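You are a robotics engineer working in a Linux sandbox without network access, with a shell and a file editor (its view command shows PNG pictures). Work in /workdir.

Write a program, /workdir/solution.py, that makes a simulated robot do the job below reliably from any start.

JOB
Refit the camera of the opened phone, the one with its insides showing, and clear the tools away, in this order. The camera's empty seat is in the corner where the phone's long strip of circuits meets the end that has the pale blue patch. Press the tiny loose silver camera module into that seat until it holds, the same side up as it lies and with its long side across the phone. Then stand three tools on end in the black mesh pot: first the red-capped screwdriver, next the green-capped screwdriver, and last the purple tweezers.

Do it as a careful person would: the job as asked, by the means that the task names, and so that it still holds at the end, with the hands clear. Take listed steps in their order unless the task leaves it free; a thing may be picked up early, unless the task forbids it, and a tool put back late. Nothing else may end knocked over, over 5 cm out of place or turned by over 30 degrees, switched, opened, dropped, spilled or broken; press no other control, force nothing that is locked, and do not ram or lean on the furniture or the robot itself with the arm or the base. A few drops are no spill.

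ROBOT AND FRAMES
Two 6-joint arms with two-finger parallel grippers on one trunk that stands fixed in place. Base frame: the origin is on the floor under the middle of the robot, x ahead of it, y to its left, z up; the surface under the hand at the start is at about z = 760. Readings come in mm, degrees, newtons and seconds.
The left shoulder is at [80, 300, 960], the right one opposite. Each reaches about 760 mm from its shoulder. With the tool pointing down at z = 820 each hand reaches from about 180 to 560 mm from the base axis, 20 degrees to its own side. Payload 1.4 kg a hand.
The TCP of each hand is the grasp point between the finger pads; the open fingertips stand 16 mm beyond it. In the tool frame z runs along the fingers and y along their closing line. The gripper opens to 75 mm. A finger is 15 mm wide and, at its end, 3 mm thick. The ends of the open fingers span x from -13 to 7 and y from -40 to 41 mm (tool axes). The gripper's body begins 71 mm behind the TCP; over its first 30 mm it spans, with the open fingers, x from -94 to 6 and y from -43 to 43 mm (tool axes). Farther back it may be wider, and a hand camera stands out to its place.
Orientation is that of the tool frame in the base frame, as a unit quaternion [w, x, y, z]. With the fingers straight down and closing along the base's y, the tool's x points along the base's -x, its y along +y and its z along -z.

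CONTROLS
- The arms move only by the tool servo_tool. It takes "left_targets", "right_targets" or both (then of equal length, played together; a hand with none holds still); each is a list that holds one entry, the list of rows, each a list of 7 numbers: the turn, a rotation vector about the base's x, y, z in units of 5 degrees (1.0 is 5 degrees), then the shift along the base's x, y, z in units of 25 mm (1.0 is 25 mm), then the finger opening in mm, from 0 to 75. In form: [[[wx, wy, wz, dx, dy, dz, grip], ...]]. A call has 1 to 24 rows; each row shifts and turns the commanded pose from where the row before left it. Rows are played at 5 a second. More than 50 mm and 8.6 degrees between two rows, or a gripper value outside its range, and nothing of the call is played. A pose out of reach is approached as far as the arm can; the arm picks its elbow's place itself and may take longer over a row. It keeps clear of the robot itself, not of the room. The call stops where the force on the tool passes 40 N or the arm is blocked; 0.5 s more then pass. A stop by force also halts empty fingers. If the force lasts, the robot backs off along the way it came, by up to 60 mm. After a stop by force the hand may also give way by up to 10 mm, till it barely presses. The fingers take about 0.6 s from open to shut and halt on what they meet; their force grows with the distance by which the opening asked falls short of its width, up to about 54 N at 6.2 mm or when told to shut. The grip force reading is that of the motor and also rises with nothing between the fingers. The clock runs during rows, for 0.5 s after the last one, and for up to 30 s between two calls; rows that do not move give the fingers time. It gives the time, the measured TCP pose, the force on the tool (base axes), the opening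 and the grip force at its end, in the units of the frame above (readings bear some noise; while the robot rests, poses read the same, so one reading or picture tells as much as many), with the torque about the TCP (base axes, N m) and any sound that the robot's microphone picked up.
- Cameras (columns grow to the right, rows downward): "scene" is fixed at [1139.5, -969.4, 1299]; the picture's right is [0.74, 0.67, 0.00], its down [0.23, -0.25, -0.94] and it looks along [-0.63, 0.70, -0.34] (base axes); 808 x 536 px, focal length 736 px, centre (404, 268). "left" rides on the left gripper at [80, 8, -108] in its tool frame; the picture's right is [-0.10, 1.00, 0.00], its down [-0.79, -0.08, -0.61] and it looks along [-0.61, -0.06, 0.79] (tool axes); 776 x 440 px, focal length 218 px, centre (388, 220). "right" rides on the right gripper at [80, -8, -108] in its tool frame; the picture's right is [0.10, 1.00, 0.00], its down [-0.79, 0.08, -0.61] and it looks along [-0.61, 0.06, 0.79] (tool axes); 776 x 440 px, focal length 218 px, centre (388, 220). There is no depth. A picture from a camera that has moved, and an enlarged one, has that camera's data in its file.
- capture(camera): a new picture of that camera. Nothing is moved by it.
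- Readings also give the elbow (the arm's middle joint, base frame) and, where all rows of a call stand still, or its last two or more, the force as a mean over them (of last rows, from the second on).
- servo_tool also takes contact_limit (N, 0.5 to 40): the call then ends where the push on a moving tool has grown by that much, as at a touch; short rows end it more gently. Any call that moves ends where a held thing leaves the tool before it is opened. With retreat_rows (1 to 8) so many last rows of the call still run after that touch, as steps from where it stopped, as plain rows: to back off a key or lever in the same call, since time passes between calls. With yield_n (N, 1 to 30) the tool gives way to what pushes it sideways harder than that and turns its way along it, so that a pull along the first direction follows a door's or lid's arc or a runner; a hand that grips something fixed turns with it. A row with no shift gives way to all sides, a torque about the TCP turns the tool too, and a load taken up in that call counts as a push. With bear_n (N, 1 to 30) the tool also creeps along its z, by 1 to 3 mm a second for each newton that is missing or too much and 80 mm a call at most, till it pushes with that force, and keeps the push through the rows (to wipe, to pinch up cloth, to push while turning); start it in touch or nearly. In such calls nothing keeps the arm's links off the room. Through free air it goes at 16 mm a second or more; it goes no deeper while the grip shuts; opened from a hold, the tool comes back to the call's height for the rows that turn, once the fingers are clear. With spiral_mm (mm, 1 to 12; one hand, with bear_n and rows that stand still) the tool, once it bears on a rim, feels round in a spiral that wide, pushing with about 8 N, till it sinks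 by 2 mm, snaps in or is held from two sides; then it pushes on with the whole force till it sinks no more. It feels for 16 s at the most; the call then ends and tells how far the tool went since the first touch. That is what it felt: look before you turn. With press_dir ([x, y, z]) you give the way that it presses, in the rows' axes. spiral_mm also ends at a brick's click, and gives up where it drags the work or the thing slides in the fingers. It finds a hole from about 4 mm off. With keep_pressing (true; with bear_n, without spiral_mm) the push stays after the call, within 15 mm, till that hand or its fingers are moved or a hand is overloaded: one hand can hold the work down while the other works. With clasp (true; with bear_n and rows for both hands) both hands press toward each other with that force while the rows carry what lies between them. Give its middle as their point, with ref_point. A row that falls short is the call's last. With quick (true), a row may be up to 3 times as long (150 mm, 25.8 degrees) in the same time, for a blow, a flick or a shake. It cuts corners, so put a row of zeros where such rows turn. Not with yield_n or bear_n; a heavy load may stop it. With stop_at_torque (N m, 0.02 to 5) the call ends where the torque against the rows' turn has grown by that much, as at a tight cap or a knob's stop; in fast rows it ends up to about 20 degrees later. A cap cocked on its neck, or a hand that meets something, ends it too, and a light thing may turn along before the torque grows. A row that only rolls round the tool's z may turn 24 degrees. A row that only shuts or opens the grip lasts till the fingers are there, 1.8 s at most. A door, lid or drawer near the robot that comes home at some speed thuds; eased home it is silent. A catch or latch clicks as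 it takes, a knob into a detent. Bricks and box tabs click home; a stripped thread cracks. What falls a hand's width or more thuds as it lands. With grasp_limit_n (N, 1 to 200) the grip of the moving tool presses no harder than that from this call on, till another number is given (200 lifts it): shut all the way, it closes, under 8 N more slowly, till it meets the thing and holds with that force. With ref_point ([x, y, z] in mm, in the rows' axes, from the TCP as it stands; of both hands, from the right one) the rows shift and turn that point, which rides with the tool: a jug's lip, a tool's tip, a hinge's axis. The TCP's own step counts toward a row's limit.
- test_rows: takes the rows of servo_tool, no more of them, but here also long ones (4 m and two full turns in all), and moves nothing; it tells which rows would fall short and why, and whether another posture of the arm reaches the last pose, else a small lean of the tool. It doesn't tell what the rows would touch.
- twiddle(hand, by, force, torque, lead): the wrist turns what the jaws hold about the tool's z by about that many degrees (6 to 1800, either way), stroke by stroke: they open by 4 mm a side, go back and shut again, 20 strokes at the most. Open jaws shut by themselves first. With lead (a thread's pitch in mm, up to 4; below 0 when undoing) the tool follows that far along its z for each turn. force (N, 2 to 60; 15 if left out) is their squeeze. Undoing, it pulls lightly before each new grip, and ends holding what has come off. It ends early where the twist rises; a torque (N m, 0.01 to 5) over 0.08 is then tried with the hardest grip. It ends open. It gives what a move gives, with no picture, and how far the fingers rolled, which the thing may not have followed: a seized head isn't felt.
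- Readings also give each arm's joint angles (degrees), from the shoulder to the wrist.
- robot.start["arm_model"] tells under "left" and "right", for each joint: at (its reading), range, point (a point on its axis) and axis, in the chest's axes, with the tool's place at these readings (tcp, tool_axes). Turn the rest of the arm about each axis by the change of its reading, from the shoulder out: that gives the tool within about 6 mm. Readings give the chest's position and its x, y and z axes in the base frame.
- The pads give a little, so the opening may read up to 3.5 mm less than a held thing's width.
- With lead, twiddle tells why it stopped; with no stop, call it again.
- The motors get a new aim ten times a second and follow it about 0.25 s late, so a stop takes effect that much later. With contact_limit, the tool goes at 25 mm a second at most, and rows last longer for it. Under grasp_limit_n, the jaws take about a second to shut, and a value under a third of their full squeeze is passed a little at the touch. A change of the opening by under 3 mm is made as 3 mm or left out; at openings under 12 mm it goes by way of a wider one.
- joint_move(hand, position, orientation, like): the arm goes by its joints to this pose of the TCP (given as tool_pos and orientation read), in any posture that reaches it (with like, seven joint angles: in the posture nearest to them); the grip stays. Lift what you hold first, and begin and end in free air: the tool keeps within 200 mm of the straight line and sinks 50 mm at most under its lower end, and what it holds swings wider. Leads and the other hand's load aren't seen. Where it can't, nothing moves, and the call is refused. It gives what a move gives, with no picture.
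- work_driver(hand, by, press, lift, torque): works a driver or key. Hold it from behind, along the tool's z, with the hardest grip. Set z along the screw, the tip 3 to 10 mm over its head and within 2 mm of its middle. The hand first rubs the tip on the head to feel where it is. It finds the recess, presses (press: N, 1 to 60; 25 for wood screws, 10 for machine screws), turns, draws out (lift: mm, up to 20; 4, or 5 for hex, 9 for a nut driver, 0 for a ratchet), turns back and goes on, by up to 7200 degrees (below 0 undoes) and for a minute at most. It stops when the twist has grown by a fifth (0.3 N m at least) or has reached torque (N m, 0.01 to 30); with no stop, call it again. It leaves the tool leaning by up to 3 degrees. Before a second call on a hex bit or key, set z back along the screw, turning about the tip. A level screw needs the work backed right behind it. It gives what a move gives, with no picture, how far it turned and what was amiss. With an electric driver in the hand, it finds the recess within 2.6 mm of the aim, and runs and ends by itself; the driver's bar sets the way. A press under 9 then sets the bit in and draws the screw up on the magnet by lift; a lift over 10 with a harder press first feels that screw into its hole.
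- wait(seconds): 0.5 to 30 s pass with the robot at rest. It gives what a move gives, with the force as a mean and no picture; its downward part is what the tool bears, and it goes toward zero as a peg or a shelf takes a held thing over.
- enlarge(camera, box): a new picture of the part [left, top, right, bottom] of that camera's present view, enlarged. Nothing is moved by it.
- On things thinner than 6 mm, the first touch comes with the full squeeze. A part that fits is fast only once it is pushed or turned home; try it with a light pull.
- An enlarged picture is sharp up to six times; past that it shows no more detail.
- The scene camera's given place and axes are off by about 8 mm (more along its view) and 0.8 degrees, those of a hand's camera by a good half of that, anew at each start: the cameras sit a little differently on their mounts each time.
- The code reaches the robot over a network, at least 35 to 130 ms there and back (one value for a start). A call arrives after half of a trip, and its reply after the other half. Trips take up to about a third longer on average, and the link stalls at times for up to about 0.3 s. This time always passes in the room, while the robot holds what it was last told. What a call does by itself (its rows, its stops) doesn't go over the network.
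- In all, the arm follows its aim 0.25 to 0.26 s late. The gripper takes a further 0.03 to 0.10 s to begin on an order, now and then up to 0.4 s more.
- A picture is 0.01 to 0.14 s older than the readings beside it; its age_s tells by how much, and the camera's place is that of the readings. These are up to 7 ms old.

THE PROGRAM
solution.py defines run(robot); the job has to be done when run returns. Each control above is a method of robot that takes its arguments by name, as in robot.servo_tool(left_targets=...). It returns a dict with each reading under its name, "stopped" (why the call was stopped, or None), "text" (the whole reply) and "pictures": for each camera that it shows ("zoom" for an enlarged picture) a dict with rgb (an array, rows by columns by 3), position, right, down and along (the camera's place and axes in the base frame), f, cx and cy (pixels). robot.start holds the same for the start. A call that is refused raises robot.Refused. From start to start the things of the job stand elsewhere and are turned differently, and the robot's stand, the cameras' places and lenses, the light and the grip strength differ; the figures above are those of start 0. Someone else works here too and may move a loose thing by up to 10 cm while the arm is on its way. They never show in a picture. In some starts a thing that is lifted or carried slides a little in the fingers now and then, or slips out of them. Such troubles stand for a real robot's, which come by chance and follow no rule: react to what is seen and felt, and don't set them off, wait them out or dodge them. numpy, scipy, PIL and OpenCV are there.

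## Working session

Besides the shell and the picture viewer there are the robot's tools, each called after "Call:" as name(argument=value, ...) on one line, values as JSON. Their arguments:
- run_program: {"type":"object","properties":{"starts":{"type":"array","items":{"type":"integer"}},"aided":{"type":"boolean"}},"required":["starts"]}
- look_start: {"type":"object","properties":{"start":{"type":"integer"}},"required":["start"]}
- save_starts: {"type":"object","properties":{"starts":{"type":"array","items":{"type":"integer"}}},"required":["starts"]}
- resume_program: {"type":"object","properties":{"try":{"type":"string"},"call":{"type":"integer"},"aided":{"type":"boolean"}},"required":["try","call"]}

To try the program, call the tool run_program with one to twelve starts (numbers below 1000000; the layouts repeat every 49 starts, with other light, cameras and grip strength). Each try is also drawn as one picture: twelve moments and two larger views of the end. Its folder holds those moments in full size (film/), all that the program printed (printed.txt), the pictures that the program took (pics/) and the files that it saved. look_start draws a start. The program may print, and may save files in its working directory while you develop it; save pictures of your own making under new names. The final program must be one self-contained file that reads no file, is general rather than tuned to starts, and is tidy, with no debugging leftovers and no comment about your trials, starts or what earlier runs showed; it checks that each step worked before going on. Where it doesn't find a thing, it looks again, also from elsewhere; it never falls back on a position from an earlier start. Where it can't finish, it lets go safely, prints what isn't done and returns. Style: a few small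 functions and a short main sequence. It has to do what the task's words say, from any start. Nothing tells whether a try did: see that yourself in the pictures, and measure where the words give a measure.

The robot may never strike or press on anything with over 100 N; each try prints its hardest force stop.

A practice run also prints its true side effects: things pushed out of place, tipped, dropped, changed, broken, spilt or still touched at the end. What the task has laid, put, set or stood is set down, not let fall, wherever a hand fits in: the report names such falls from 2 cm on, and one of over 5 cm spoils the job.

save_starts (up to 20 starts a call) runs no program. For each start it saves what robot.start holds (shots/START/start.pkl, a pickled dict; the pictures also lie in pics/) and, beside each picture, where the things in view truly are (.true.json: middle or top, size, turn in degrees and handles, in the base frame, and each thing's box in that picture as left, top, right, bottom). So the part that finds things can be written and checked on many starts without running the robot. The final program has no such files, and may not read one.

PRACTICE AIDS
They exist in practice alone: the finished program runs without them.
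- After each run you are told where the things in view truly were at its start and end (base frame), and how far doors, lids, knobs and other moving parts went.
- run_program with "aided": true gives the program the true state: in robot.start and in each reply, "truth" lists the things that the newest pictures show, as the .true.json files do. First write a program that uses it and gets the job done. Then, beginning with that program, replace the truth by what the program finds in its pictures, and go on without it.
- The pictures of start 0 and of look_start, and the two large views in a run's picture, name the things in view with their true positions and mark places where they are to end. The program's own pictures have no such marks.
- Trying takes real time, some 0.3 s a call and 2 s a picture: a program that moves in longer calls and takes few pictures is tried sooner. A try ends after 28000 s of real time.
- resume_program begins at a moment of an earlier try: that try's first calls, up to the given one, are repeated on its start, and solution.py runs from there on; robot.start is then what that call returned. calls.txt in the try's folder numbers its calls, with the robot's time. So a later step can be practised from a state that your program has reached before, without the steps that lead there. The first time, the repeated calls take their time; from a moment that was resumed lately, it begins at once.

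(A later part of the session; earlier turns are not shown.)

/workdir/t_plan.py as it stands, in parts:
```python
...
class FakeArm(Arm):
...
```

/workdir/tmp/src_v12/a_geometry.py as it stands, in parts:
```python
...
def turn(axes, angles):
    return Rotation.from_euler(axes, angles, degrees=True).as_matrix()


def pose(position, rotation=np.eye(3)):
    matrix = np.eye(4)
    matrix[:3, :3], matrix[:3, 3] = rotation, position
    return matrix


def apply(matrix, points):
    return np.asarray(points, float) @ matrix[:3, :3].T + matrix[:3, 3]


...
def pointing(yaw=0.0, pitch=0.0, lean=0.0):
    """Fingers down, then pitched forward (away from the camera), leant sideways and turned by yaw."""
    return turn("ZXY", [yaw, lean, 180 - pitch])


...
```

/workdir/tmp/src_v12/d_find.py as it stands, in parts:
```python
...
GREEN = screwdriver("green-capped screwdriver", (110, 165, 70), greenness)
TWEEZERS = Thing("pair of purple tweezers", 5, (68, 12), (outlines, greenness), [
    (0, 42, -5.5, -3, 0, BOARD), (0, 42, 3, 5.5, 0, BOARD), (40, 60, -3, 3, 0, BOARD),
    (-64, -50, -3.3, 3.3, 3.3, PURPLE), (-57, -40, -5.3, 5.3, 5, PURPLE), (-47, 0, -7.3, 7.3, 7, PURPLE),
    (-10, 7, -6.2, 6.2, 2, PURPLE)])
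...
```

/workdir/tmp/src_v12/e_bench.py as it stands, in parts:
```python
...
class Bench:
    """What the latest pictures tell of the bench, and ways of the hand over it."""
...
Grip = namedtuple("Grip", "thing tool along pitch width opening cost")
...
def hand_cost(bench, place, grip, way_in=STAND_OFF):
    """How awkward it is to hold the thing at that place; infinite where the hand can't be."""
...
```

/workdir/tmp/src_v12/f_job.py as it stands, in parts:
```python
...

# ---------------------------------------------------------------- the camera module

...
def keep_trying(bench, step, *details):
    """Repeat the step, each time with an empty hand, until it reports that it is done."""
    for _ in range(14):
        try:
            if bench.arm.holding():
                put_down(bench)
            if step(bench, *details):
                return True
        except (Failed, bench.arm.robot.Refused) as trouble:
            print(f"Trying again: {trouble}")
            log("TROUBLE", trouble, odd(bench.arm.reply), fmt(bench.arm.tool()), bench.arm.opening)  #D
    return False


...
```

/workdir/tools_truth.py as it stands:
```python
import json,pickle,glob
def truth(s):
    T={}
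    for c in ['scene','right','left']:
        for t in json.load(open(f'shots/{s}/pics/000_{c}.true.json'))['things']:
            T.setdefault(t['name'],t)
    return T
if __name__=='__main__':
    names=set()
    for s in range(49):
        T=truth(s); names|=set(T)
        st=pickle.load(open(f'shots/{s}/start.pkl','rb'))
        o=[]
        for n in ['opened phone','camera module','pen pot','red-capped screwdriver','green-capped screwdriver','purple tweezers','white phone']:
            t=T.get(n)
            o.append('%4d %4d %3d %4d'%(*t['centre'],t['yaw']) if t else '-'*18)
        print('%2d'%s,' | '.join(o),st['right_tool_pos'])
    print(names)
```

View /workdir/tmp/a.png

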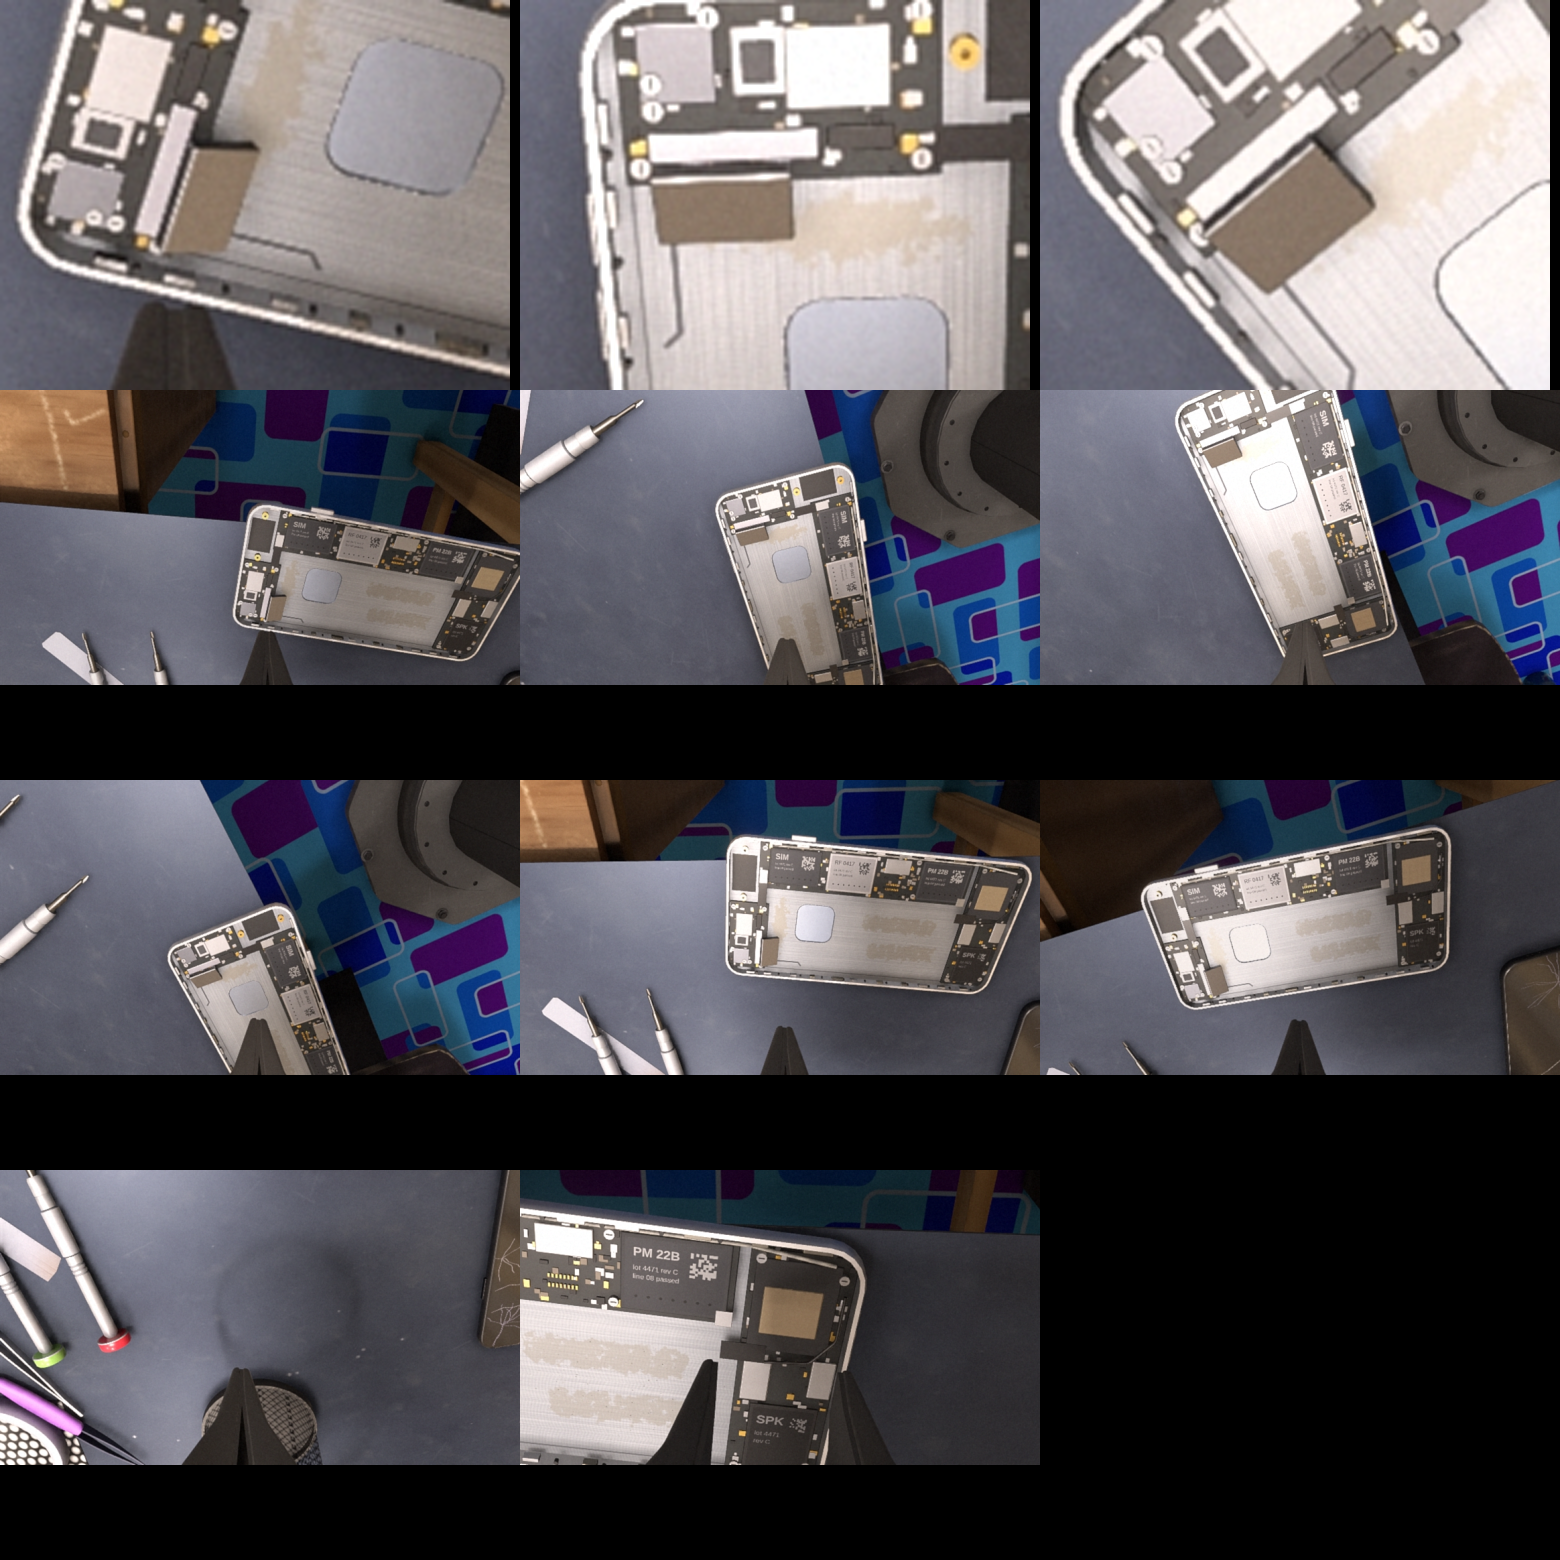

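```bash
cd /workdir && P=runs/058_start355/pics; ls $P | grep -v json | tr '\n' ' ' | cut -c900-; cat t_plan.py; cat src/dev.py; cat tmp/res.txt; cat build.sh final.sh
```

```text
 303_right.png 304_scene.png 307_right.png 310_right.png 313_right.png 316_right.png 320_right.png 321_scene.png 325_right.png 328_right.png 331_right.png 334_right.png 337_scene.png 341_zoom.png 348_scene.png 353_scene.png 356_scene.png 363_right.png 364_scene.png 367_right.png 370_right.png 373_right.png 376_right.png 379_right.png 380_scene.png 383_right.png 386_right.png 389_right.png 392_right.png 395_scene.png 400_zoom.png 410_scene.png 433_right.png 434_scene.png 437_right.png 440_right.png 443_right.png 446_right.png 449_scene.png 453_zoom.png 459_right.png 460_scene.png 463_right.png 466_right.png 469_right.png 472_right.png 475_right.png 476_scene.png 480_right.png 483_right.png 486_right.png 489_right.png 492_right.png 493_scene.png 496_right.png 499_right.png 502_right.png 505_right.png 508_right.png 509_scene.png 512_right.png 515_right.png 518_right.png 521_right.png 524_right.png 525_scene.png 528_right.png 532_right.png 535_right.png 538_right.png 541_right.png 542_scene.png 547_right.png 550_right.png 553_right.png 556_right.png 559_right.png 560_scene.png 564_right.png 568_right.png 571_right.png 574_right.png 577_right.png 578_scene.png 581_right.png 585_right.png 588_right.png 591_right.png 594_right.png 595_scene.png 599_right.png 602_right.png 606_right.png 610_right.png 613_right.png 614_scene.png 618_right.png 622_right.png 626_right.png 629_right.png 632_right.png 633_scene.png 636_right.png 639_right.png 642_right.png 645_right.png 649_right.png 650_scene.png 653_right.png 656_right.png 659_right.png 662_right.png 
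from lib import *
import lib
from tools_truth import truth
arm,V,D=load_views('tmp/cal0.pkl'); arm.errors=arm.errors*0; arm.stand=np.eye(4); arm.grip=0; arm.opening=5
G=bench_grid(2.0,2.0)
def boxmask(c,yaw,hx,hy):
    l=apply(np.linalg.inv(pose([*c[:2],762],turn('z',yaw))),G); return (np.abs(l[...,0])<hx)&(np.abs(l[...,1])<hy)
def scene(s):
    T=truth(s); m=T['camera module']['centre']; dx,dy=m[0]-440,m[1]+170
    P={PHONE:pose([*T['opened phone']['centre'][:2],763],turn('z',T['opened phone']['yaw'])),MODULE:pose([*m[:2],763],turn('z',8)),
       RED:pose([382+dx,-267+dy,767],turn('z',-173)),GREEN:pose([386+dx,-310+dy,767],turn('z',-173)),
       TWEEZERS:pose([*T['purple tweezers']['centre'][:2],765],turn('z',T['purple tweezers']['yaw'])),POT:pose([*T['pen pot']['centre'][:2],766])}
    fixed=(G[...,0]<243+dx)|(G[...,0]>700+dx)|boxmask([461+dx,-494+dy],-3,120,82)|boxmask([530+dx,-368+dy],0,55,55)|boxmask([443+dx,-325+dy],26,58,8)|boxmask([363+dx,-310+dy],42,45,10)|boxmask([410+dx,30+dy],0,80,80)
    return P,fixed
def clutter(P,fixed,gone=()):
    c=fixed.copy()
    for t,p in P.items():
        if t not in gone: c|=boxmask(p[:3,3],yaw_of(p),*{PHONE:(80,40),MODULE:(10,7),POT:(42,42)}.get(t,(65,9)))
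    return np.uint8(c)
class FakeArm(Arm):
    def __init__(s): s.errors=arm.errors; s.stand=np.eye(4); s.grip=0; s.opening=12; s.T=None; s.path=[]
    def tool(s): return s.T
    def settle(s,t,*a,**k):
        if not s.reaches(t,0.5): raise Failed('UNREACH')
        s.T=t; s.path.append(t)
    def move(s,*t,**k): s.T=t[-1]; s.path+=t
def test(s,P,fixed,things,draw=None):
    a=FakeArm(); b=Bench(a); b.pot=P[POT]; o=[]; gone=[]; im=None
    for th,lean in things:
        place=P[th]; r=''; t0=time.time()
        seat=P[PHONE]@SEAT_IN_PHONE
        goals=[(0,seat@pose(9*UP,turn('z',sp))) for sp in (0,180)] if th is MODULE else places_in_pot(b,lean)
        try:
            for k in range(3):
                b.heights=np.float32(CLUTTER*clutter({**P,th:place},fixed,gone))
                if th is MODULE:
                    b.mark(PHONE,P[PHONE])
                    if b.height_at(place[:3,3],8)%CLUTTER: r+='NOTFLAT'
                b.mark(th,place)
                if im is None: im=cv2.resize(np.uint8(np.sqrt(b.heights)*40),None,fx=2,fy=2,interpolation=0)
                g,goal,direct=plan(b,th,place,goals,True); b.hold=g
                r+='%s(a%d w%d p%d c%d)'%('D' if direct else 'R',g.along,g.width,g.pitch,grip_cost(b,place,g))
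                if not direct or th is MODULE:
                    t1=time.time(); a.T=place@g.tool; a.path=[]; t=goal@g.tool
                    b.carry(b.raised(t@pose([-12,0,-4]),TABLE+15) if direct else t)
                    pts=np.array([(p@np.linalg.inv(g.tool))[:3,3] for p in a.path]); r+='L%d/%d/%d/%d'%(pts[0,2]-th.height-760,pts[:,2].mean()-th.height-760,pts[:,2].max()-th.height-760,pts[-1,2]-th.height-760)+'s%.0f'%spin_between(place@g.tool,t)
                    if th is MODULE: cv2.polylines(im,[np.int32(pts[:,1::-1]-G[0,0,1::-1])],False,255,2)
                if direct:
                    if th is not MODULE:
                        a.T=place@g.tool; b.travel(b.raised(goal@g.tool)); dd=np.linalg.norm((b.cruising(place@g.tool)-place@g.tool)[:2,3]); r+=' UP%d'%dd if dd>40 else ''; u=b.raised(goal@g.tool); d=np.linalg.norm((u-goal@g.tool)[:2,3]); b.level=912
                        if d>1 or not a.reaches(u): r+=' DRAWN%d'%d
                    break
                place=goal
        except Failed as e: r+='FAIL '+str(e)
        o.append(r+(' %ds'%(time.time()-t0) if time.time()-t0>15 else '')); gone.append(th)
    cv2.imwrite('tmp/route%02d.png'%s,im[30:500,170:560][::-1,::-1])
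    print(s,' | '.join(o),flush=True)
if __name__=='__main__':
    for s in eval(sys.argv[1]):
        P,fixed=scene(s); test(s,P,fixed,[(MODULE,0),(RED,40),(GREEN,-40),(TWEEZERS,0)])
# ---- dev helpers
import pickle,sys,time
np.set_printoptions(precision=2,suppress=True,linewidth=200)
def dump_views(name,views,**k):
    pickle.dump(dict(views=[dict(rgb=v.rgb,joints=v.joints,opening=v.opening,lens=v.lens) for v in views],errors=views[0].arm.errors,stand=views[0].arm.stand,**k),open(name,'wb'))
def load_views(name):
    D=pickle.load(open(name,'rb')); arm=Arm.__new__(Arm); arm.errors=D['errors']; arm.stand=D.get('stand',np.eye(4)); V=[]
    for d in D['views']:
        v=View.__new__(View); v.__dict__.update(d); v.arm=arm; V.append(v)
    return arm,V,D
def resumed(robot,name):
    robot.start['pictures']=robot.capture(camera='right')['pictures']
    a0,V,D=load_views(name); arm=Arm(robot); arm.errors,arm.stand=a0.errors,a0.stand; arm.grip=float(round(arm.opening)); arm.look()
    for v in V: v.arm=arm
    return arm,V
def fmt(T): 
    R=T[:3,:3]; return '%s yaw %.1f'%(T[:3,3],yaw_of(T))
KNOWN=('clock','left_','right_tool_pos','right_orientation','right_wrist_force','right_mean force','right_torque','right_gripper','right_joint angles','right_elbow','right joints allow','chest ','truth')
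def odd(reply): return [l[:200] for l in reply['text'].split('\n') if not l.startswith(KNOWN)]
LOG=[None,0,None]
def log(*a):
    if LOG[0]:
        print('%.0f'%LOG[2].clock,*[round(x,2) if isinstance(x,float) else x for x in a],file=LOG[0],flush=True)
def dump(views,tag):
    if LOG[0]: LOG[1]+=1; dump_views('v%03d_%s.pkl'%(LOG[1],tag),views); log('dump',LOG[1],tag)
def start_log(arm): LOG[0]=open('log.txt','w'); LOG[2]=arm; watch_truth(arm.robot)
_enl=[None]
def watch_truth(robot):
    enlarge=robot.enlarge
    def spy(**k):
        r=enlarge(**k)
        try:
            T=r.get('truth') or []
            if isinstance(T,dict): T=T.get('things',[])
            for t in T:
                if t['name'] in ('camera module','opened phone'): log('   TRUE',t['name'],t['centre'],t.get('yaw'),t.get('tilt'),t.get('foot_top_z'))
        except Exception as e: log('   truth?',repr(e))
        return r
    try: robot.enlarge=spy
    except Exception as e: log('no spy',repr(e))
def run(robot):
    arm,V=resumed(robot,'/workdir/runs/RUN/v002_over.pkl'); bench=Bench(arm); start_log(arm)
    arm.stopped_at=pose(STOP)
    print(keep_trying(bench,refit_camera))
    withdraw(bench)
#!/bin/bash
# dev build: library parts + dev helpers + stdin
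cd /workdir; cat src/[a-y]_*.py src/dev.py > lib.py; cat lib.py - > solution.py
#!/bin/bash
# final build: the parts without their #D lines
cd /workdir; cat src/[a-y]_*.py | grep -v '#D$' > solution.py
```

View /workdir/runs/058_start355/film.png

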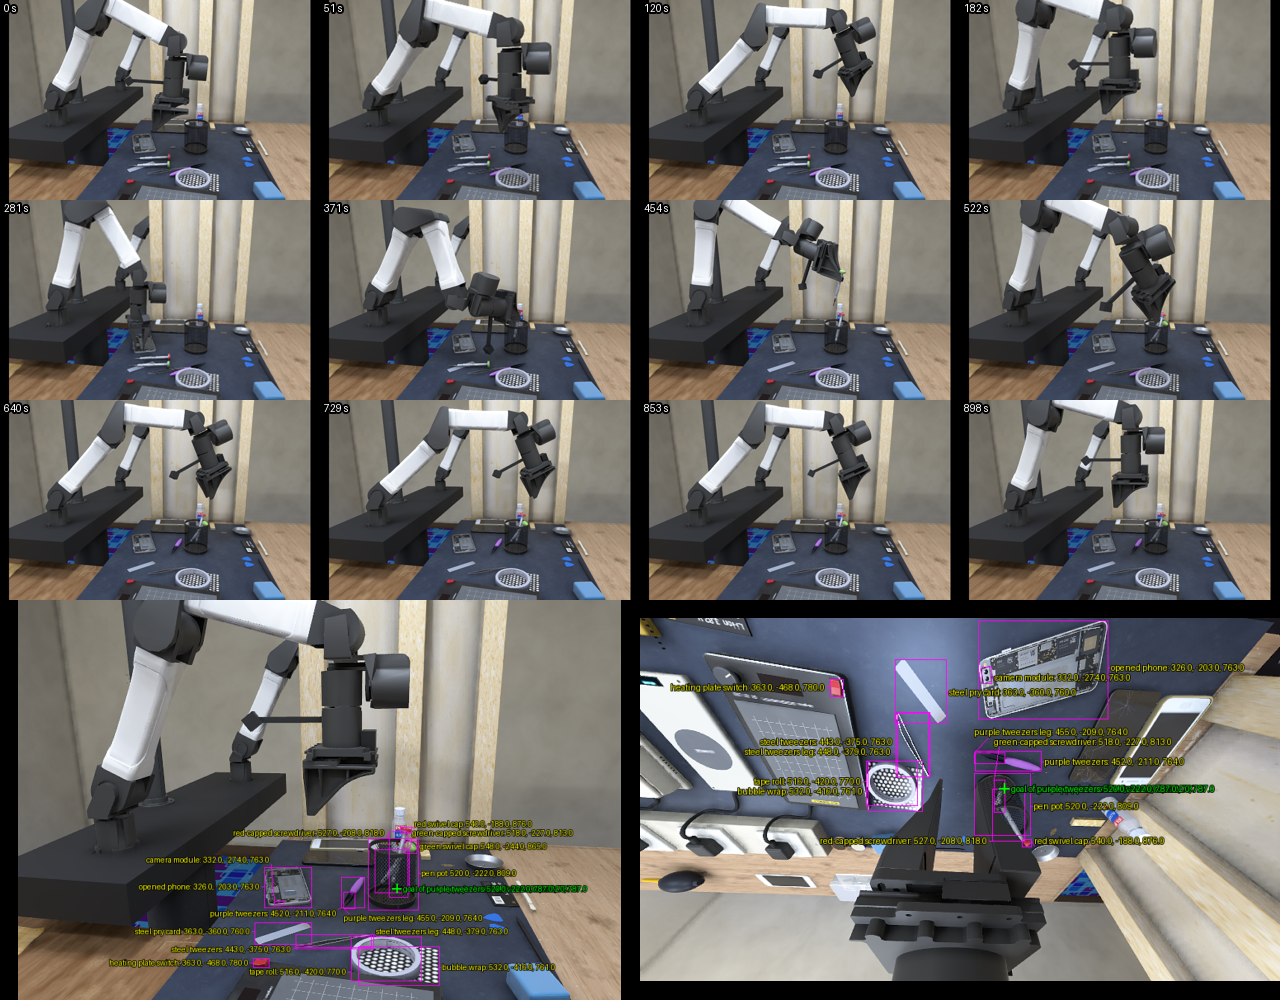

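```bash
cd /workdir && for d in runs/03[0-9]_* runs/04* runs/05*; do if [ -f $d/printed.txt ]; then n=$(grep -c "Trying again" $d/printed.txt); if [ $n -gt 0 ]; then echo "$(basename $d) $(sed 's/Trying again: //; s/stopped in row [0-9]* (right hand): //; s/the held thing left the tool/SLIP/; s/the camera module/mod/; s/pair of purple //' $d/printed.txt | uniq -c | awk '{$1=($1>1?$1"x":""); printf "%s;", $0}' | cut -c1-230)"; fi; fi; done; ls -d runs/03[0-9]_* runs/04* runs/05* | wc -l
```

```text
032_start248  mod has missed its seat; mod has not snapped in;2x a pose is out of reach; The job is done.;
032_start290  the tweezers is not where it should be; The job is done.;
032_start294  SLIP;13x mod is not to be seen; Not done: refit the camera; stand the red-capped screwdriver in the pot; stand the green-capped screwdriver in the pot; stand the purple tweezers in the pot;
032_start301  SLIP; The job is done.;
032_start302  the red-capped screwdriver is not to be seen; The job is done.;
032_start303  the tweezers is not where it should be; The job is done.;
032_start305  the fingers missed the tweezers; The job is done.;
035_start294  SLIP;6x the fingers missed mod;6x mod is not to be seen; False;
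037_start0  practice offset; mod has not snapped in; True;
037_start13  practice offset; mod has not snapped in; True;
037_start220  SLIP; practice offset;12x mod has not snapped in; False;
037_start222  practice offset; mod has not snapped in; True;
039_start220  mod has not snapped in; True;
040_start222 2x the force on the tool passed its limit at 40 N (the readings are from after the stop); flipped; True;
040_start3 2x the fingers missed mod; flipped; True;
040_start31  flipped; SLIP; True;
041_start308  SLIP;4x mod has not snapped in;9x the phone is not to be seen; Not done: refit the camera; stand the red-capped screwdriver in the pot; stand the green-capped screwdriver in the pot; stand the purple tweezers in the pot;
041_start313  the tweezers is not where it should be; The job is done.;
041_start314 4x SLIP; The job is done.;
041_start315  the red-capped screwdriver is not to be seen; The job is done.;
041_start317  SLIP; The job is done.;
042_start310  SLIP; The job is done.;
043_start308  the fingers missed mod; True;
046_start200  practice offset;3x mod has not snapped in;10x the phone is not to be seen; False;
046_start211  practice offset; True;
046_start213  practice offset; True;
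046_start220  practice offset; True;
047_start200  mod has not snapped in; the fingers missed mod; mod has not snapped in; True;
048_start325  mod is not where it should be; The job is done.;
048_start329 2x SLIP; The job is done.;
049_start332  the tweezers is not where it should be; The job is done.;
049_start334 2x SLIP; The job is done.;
049_start339  the seat is not where it should be; The job is done.;
049_start340  mod is not where it should be; The job is done.;
053_start342  the pot has been moved; The job is done.;
053_start345 2x SLIP; The job is done.;
053_start346  the pot has been moved; SLIP;6x the tool does not go into the pot; SLIP;5x the tool does not go into the pot; Not done: stand the red-capped screwdriver in the pot; stand the green-capped screwdriver in the pot; stand the purple 
053_start352  SLIP; The job is done.;
058_start342  SLIP; The job is done.;
058_start355 2x SLIP; the tweezers is not where it should be;12x the hand has no room to move the tweezers; Not done: stand the purple tweezers in the pot;
058_start357  SLIP;7x mod is not to be seen; a pose is out of reach;3x mod is not to be seen; the fingers missed mod; mod is not to be seen; Not done: refit the camera; stand the red-capped screwdriver in the pot; stand the green-capped screwd
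116
```

```bash
cd /workdir && ./build.sh </dev/null && ./final.sh && cat > t_near.py <<'E'
from t_plan import *
rng=np.random.default_rng(1)
def grips(thing,alongs,leans,pitches=(0,10,20,30,36,42)):
    G=[]
    for along,spin,pitch,lean in product(alongs,(0,180),pitches,leans):
        tips=np.array([along,0,(1.0 if pitch else 0)-thing.height+abs(np.sin(np.radians(lean)))*14])
        G.append(Grip(thing,pose(tips,pointing(spin,pitch,lean))@pose([-min(6,pitch/5),0,-16]),along,pitch,15,23,0))
    return G
sets={'now':grips(TWEEZERS,(-30,-5,22),(0,)),'-42/33':grips(TWEEZERS,(-42,-30,-5,22,33),(0,)),'-48/40':grips(TWEEZERS,(-48,-30,-5,22,40),(0,)),
 'lean10':grips(TWEEZERS,(-30,-5,22),(0,-10,10)),'lean15':grips(TWEEZERS,(-30,-5,22),(0,-15,15)),'both':grips(TWEEZERS,(-42,-30,-5,22,33),(0,-10,10)),'both15':grips(TWEEZERS,(-42,-30,-5,22,33),(0,-15,15))}
a=FakeArm(); b=Bench(a); res={k:[] for k in sets}; D=[]
while len(D)<150:
    b.pot=pose([rng.uniform(480,650),rng.uniform(-240,-120),766])
    place=pose([*(b.pot[:2,3]+rng.uniform([-170,-170],[60,60])),765],turn('z',rng.uniform(0,360)))
    d=np.linalg.norm(apply(place,[[x,0,0] for x in range(-64,64,4)])[:,:2]-b.pot[:2,3],axis=1).min()
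    if d<47 or d>120: continue
    D.append(d)
    for k,G in sets.items(): res[k].append(any(np.isfinite(hand_cost(b,place,g)) for g in G))
D=np.array(D)
for k,r in res.items():
    r=np.array(r); print(k,r.mean().round(2),[r[(D>=a)&(D<c)].mean().round(2) for a,c in ((47,60),(60,75),(75,90),(90,120))])
b.pot=pose([520,-222,766]); place=pose([452,-211,765],turn('z',-100))
for k,G in sets.items(): print(k,[(g.along,g.pitch,round(hand_cost(b,place,g))) for g in G if np.isfinite(hand_cost(b,place,g))])
E
time python t_near.py
```

```text
now 0.81 [np.float64(0.48), np.float64(0.72), np.float64(0.88), np.float64(0.96)]
-42/33 0.85 [np.float64(0.55), np.float64(0.8), np.float64(0.93), np.float64(0.96)]
-48/40 0.87 [np.float64(0.59), np.float64(0.84), np.float64(0.95), np.float64(0.96)]
lean10 0.91 [np.float64(0.66), np.float64(0.92), np.float64(0.98), np.float64(0.98)]
lean15 0.94 [np.float64(0.76), np.float64(0.96), np.float64(1.0), np.float64(0.98)]
both 0.93 [np.float64(0.76), np.float64(0.92), np.float64(0.98), np.float64(0.98)]
both15 0.95 [np.float64(0.79), np.float64(0.96), np.float64(1.0), np.float64(0.98)]
now []
-42/33 []
-48/40 [(-48, 0, 12)]
lean10 [(22, 30, 12), (22, 36, 9), (22, 42, 10)]
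lean15 [(-30, 0, 10), (-30, 10, 14), (-30, 42, 14), (-5, 0, 13), (-5, 0, 13), (-5, 10, 13), (-5, 20, 12), (-5, 30, 12), (-5, 36, 11), (-5, 42, 10), (22, 0, 12), (22, 0, 13), (22, 10, 12), (22, 20, 11), (22, 30, 7), (22, 36, 4), (22, 42, 10)]
both [(-42, 0, 11), (22, 30, 12), (22, 36, 9), (22, 42, 10), (33, 0, 12), (33, 30, 8), (33, 36, 5), (33, 42, 10)]
both15 [(-42, 0, 7), (-42, 10, 10), (-42, 20, 14), (-30, 0, 10), (-30, 10, 14), (-30, 42, 14), (-5, 0, 13), (-5, 0, 13), (-5, 10, 13), (-5, 20, 12), (-5, 30, 12), (-5, 36, 11), (-5, 42, 10), (22, 0, 12), (22, 0, 13), (22, 10, 12), (22, 20, 11), (22, 30, 7), (22, 36, 4), (22, 42, 10), (33, 0, 9), (33, 10, 13), (33, 0, 13), (33, 10, 12), (33, 20, 8), (33, 30, 3), (33, 36, 0), (33, 42, 10)]
real	0m5.620s
user	0m5.689s
sys	0m0.060s
```

```bash
cd /workdir && cat src/c_calibrate.py; cat ed.py; grep -n "" runs/058_start355/calls.txt | sed -n '395,450p' | cut -d: -f2 | tr '\n' ';'
```

```text
# ---------------------------------------------------------------- calibration

# x, y, z, yaw, pitch, lean: views of the whole bench from well above the pot, with every joint turned both ways.
SURVEY = [(340, -330, 900, 0, -10, -15), (330, -170, 900, 0, 0, 15), (390, -120, 900, 80, 0, 0),
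          (470, -150, 930, 20, 15, -20), (570, -150, 950, 15, 30, 0), (540, -230, 930, -60, 10, 20),
          (420, -230, 900, -80, 0, 0), (420, -260, 900, 0, 35, 0), (570, -330, 950, -10, 25, 15),
          (480, -390, 910, -60, 10, 0), (490, -300, 900, 70, 10, -10), (450, -250, 890, 0, 0, 0)]


def features(view):
    """SIFT features of the view seen from above: places on the bench, descriptors and rays in the camera."""
    grid = bench_grid(4.0)
    image = view.sample(grid, margin=12).mean(2)
    usable = cv2.erode(np.isfinite(image).astype(np.uint8), np.ones((9, 9)))
    sift = cv2.SIFT_create(1200, contrastThreshold=0.02, enable_precise_upscale=True)
    keys, descriptors = sift.detectAndCompute(np.nan_to_num(image).astype(np.uint8), usable)
    places = grid[0, 0] + np.array([(key.pt[1], key.pt[0], 0) for key in keys]).reshape(-1, 3)
    return places[:, :2], descriptors, apply(np.linalg.inv(view.camera()), places)


def matched_rays(views):
    """Pairs of views that show the same spot, and the two rays to it."""
    found, pairs, rays = [features(view) for view in views], [], []
    for i, j in zip(*np.triu_indices(len(views), 1)):
        if min(len(found[i][0]), len(found[j][0])) < 15:
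            continue
        nearest = cv2.BFMatcher().knnMatch(found[i][1], found[j][1], k=2)
        good = np.array([(a.queryIdx, a.trainIdx) for a, b in nearest if a.distance < 0.75 * b.distance])
        if len(good) < 12:
            continue
        good = good[cv2.findHomography(found[i][0][good[:, 0]], found[j][0][good[:, 1]], cv2.RANSAC, 2.5)[1][:, 0] > 0]
        if len(good) >= 12:
            pairs += [(i, j)] * len(good)
            rays += [(found[i][2][a], found[j][2][b]) for a, b in good]
    if len(pairs) < 200:
        raise Failed("the camera shows too little of the bench")
    return np.array(pairs), np.array(rays) / np.linalg.norm(rays, axis=2, keepdims=True)


def cross_rays(views, pairs, rays):
    """Where the paired rays come closest, and by how many pixels they miss each other."""
    cameras = np.array([view.camera() for view in views])[pairs]
    a, b = np.einsum("nkij,nkj->kni", cameras[..., :3, :3], rays)
    base, normal = cameras[:, 1, :3, 3] - cameras[:, 0, :3, 3], np.cross(a, b)
    along = (np.cross(base, b) * normal).sum(1) / (normal ** 2).sum(1)
    miss = (normal * base).sum(1) / np.linalg.norm(np.c_[np.cross(a, base), np.cross(b, base)], axis=1)
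    return cameras[:, 0, :3, 3] + a * along[:, None], miss * views[0].lens[0, 0]


def levelling(spots):
    """The small tilt and lift of the arm's stand that put the spots, mostly on flat things, onto the bench."""
    def stand(x):
        return pose(ARM_BASE + x[2] * UP, turn("xy", x[:2])) @ pose(-ARM_BASE)

    def heights(x):
        return apply(stand(x), spots[np.abs(spots[:, 2] - TABLE) < 40])[:, 2] - TABLE - 2.7

    x = np.zeros(3)
    for loss in ("soft_l1", "cauchy"):
        x = least_squares(heights, x, loss=loss, f_scale=2.0).x
    if np.hypot(*x[:2]) > 5 or (np.abs(heights(x)) < 3).sum() < 100:
        raise Failed("the pictures show no level bench")
    return stand(x)


def calibrate(arm, views):
    """Find the errors of the joints and the camera's mount that make all views agree."""
    pairs, rays = matched_rays(views)

    def residuals(errors):
        arm.errors = errors
        return np.r_[cross_rays(views, pairs, rays)[1], errors / ERROR_SPREAD]

    for tolerance in (4.0, 0.3):
        arm.errors = least_squares(residuals, arm.errors.copy(), loss="cauchy", f_scale=tolerance).x
    spots, miss = cross_rays(views, pairs, rays)
    arm.stand = levelling(spots[np.abs(miss) < 0.5]) @ arm.stand


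def survey(arm):
    arm.set_grip(0)
    views = []
    for x, y, z, *angles in SURVEY:
        arm.move(pose([x, y, z], pointing(*angles)))
        views.append(arm.look())
    return views


def sub(path,a,b):
    s=open(path).read(); assert s.count(a)==1,(path,s.count(a),a); open(path,'w').write(s.replace(a,b))
def between(path,a,b,new):
    s=open(path).read(); i=s.index(a); j=s.index(b,i) if b else len(s); open(path,'w').write(s[:i]+new+s[j:])
A,B,C,D,E,F='src/a_geometry.py','src/b_arm.py','src/c_calibrate.py','src/d_find.py','src/e_bench.py','src/f_job.py'
395 568.8 s servo_tool;396 572.4 s servo_tool;397 575.6 s servo_tool;398 576.7 s wait;399 576.8 s capture;400 576.9 s capture;401 579.3 s servo_tool;402 580.4 s wait;403 580.4 s capture;404 583.6 s servo_tool;405 584.7 s wait;406 584.8 s capture;407 586.6 s servo_tool;408 587.7 s wait;409 588.0 s capture;410 591.0 s servo_tool;411 592.1 s wait;412 592.1 s capture;413 595.2 s servo_tool;414 599.0 s servo_tool;415 599.0 s capture;416 601.9 s servo_tool;417 602.7 s servo_tool;418 603.8 s wait;419 603.9 s enlarge;420 606.2 s servo_tool;421 607.0 s servo_tool;422 608.6 s servo_tool;423 613.0 s servo_tool;424 614.1 s wait;425 614.1 s capture;426 614.2 s capture;427 617.1 s servo_tool;428 618.3 s wait;429 618.4 s capture;430 622.0 s servo_tool;431 623.0 s wait;432 623.1 s capture;433 626.1 s servo_tool;434 627.2 s wait;435 627.3 s capture;436 629.9 s servo_tool;437 631.0 s wait;438 631.1 s capture;439 638.2 s servo_tool;440 639.3 s wait;441 639.4 s capture;442 639.5 s capture;443 642.5 s servo_tool;444 643.3 s servo_tool;445 644.4 s wait;446 644.5 s capture;447 646.9 s servo_tool;448 648.0 s wait;449 648.0 s capture;450 650.4 s servo_tool;
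```

```bash
cd /workdir && cat slips.py; for f in runs/0[12345]*/log.txt; do awk -v f=$f '/ grip /{g=$0} /TROUBLE.*left the tool/{ if (g ~ /, (10|16), (18|24|22|28)\)/) {match(g,/\([^()]*\)/); print f, substr(g,RSTART,RLENGTH), $1}}' $f; done
```

```text
import glob,re,sys
for run in sorted(sum([glob.glob('runs/%s_*'%a) for a in sys.argv[1:]],[])):
    what=lvl=None
    for l in open(run+'/log.txt'):
        m=re.search(r' find (module|red|green|purple)',l)
        if m: what=m.group(1)
        if ' shut ' in l: lvl='-'
        if ' carry ' in l: lvl=l.split()[2]
        if 'left the tool' in l or 'slipped' in l:
            z=re.findall(r'\[ *([-\d. ]+)\] yaw',l)
            print(run[5:],what,lvl,z[-1] if z else '')
runs/017_start80/log.txt (-20, 16, 28) 154
runs/017_start80/log.txt (-20, 16, 28) 154
runs/019_start117/log.txt (20, 16, 28) 137
runs/019_start52/log.txt (0, 16, 28) 174
runs/020_start13/log.txt (0, 16, 28) 166
runs/022_start207/log.txt (-10, 16, 28) 117
runs/022_start208/log.txt (0, 16, 28) 167
runs/022_start210/log.txt (0, 16, 28) 232
runs/022_start211/log.txt (0, 16, 28) 117
runs/022_start211/log.txt (0, 16, 28) 118
runs/023_start213/log.txt (0, 0, 16, 28) 130
runs/024_start207/log.txt (0, -10, 16, 28) 119
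runs/024_start211/log.txt (0, 0, 16, 28) 121
runs/024_start213/log.txt (0, 0, 16, 28) 118
runs/025_start226/log.txt (0, -10, 16, 28) 124
runs/025_start229/log.txt (0, -20, 16, 28) 120
runs/026_start200/log.txt (0, 0, 10, 22) 158
runs/026_start234/log.txt (0, 0, 16, 28) 114
runs/026_start234/log.txt (0, 0, 16, 28) 170
runs/026_start234/log.txt (-6, 0, 16, 24) 295
runs/026_start238/log.txt (0, 10, 16, 28) 117
runs/026_start241/log.txt (0, 0, 16, 28) 123
runs/031_start255/log.txt (0, -20, 16, 28) 139
runs/031_start255/log.txt (0, 0, 10, 22) 196
runs/032_start294/log.txt (0, 0, 16, 28) 133
runs/034_start294/log.txt (0, 0, 16, 28) 758
runs/035_start294/log.txt (0, 0, 16, 28) 385
runs/037_start220/log.txt (0, 0, 16, 28) 125
runs/040_start31/log.txt (0, 0, 16, 28) 462
```

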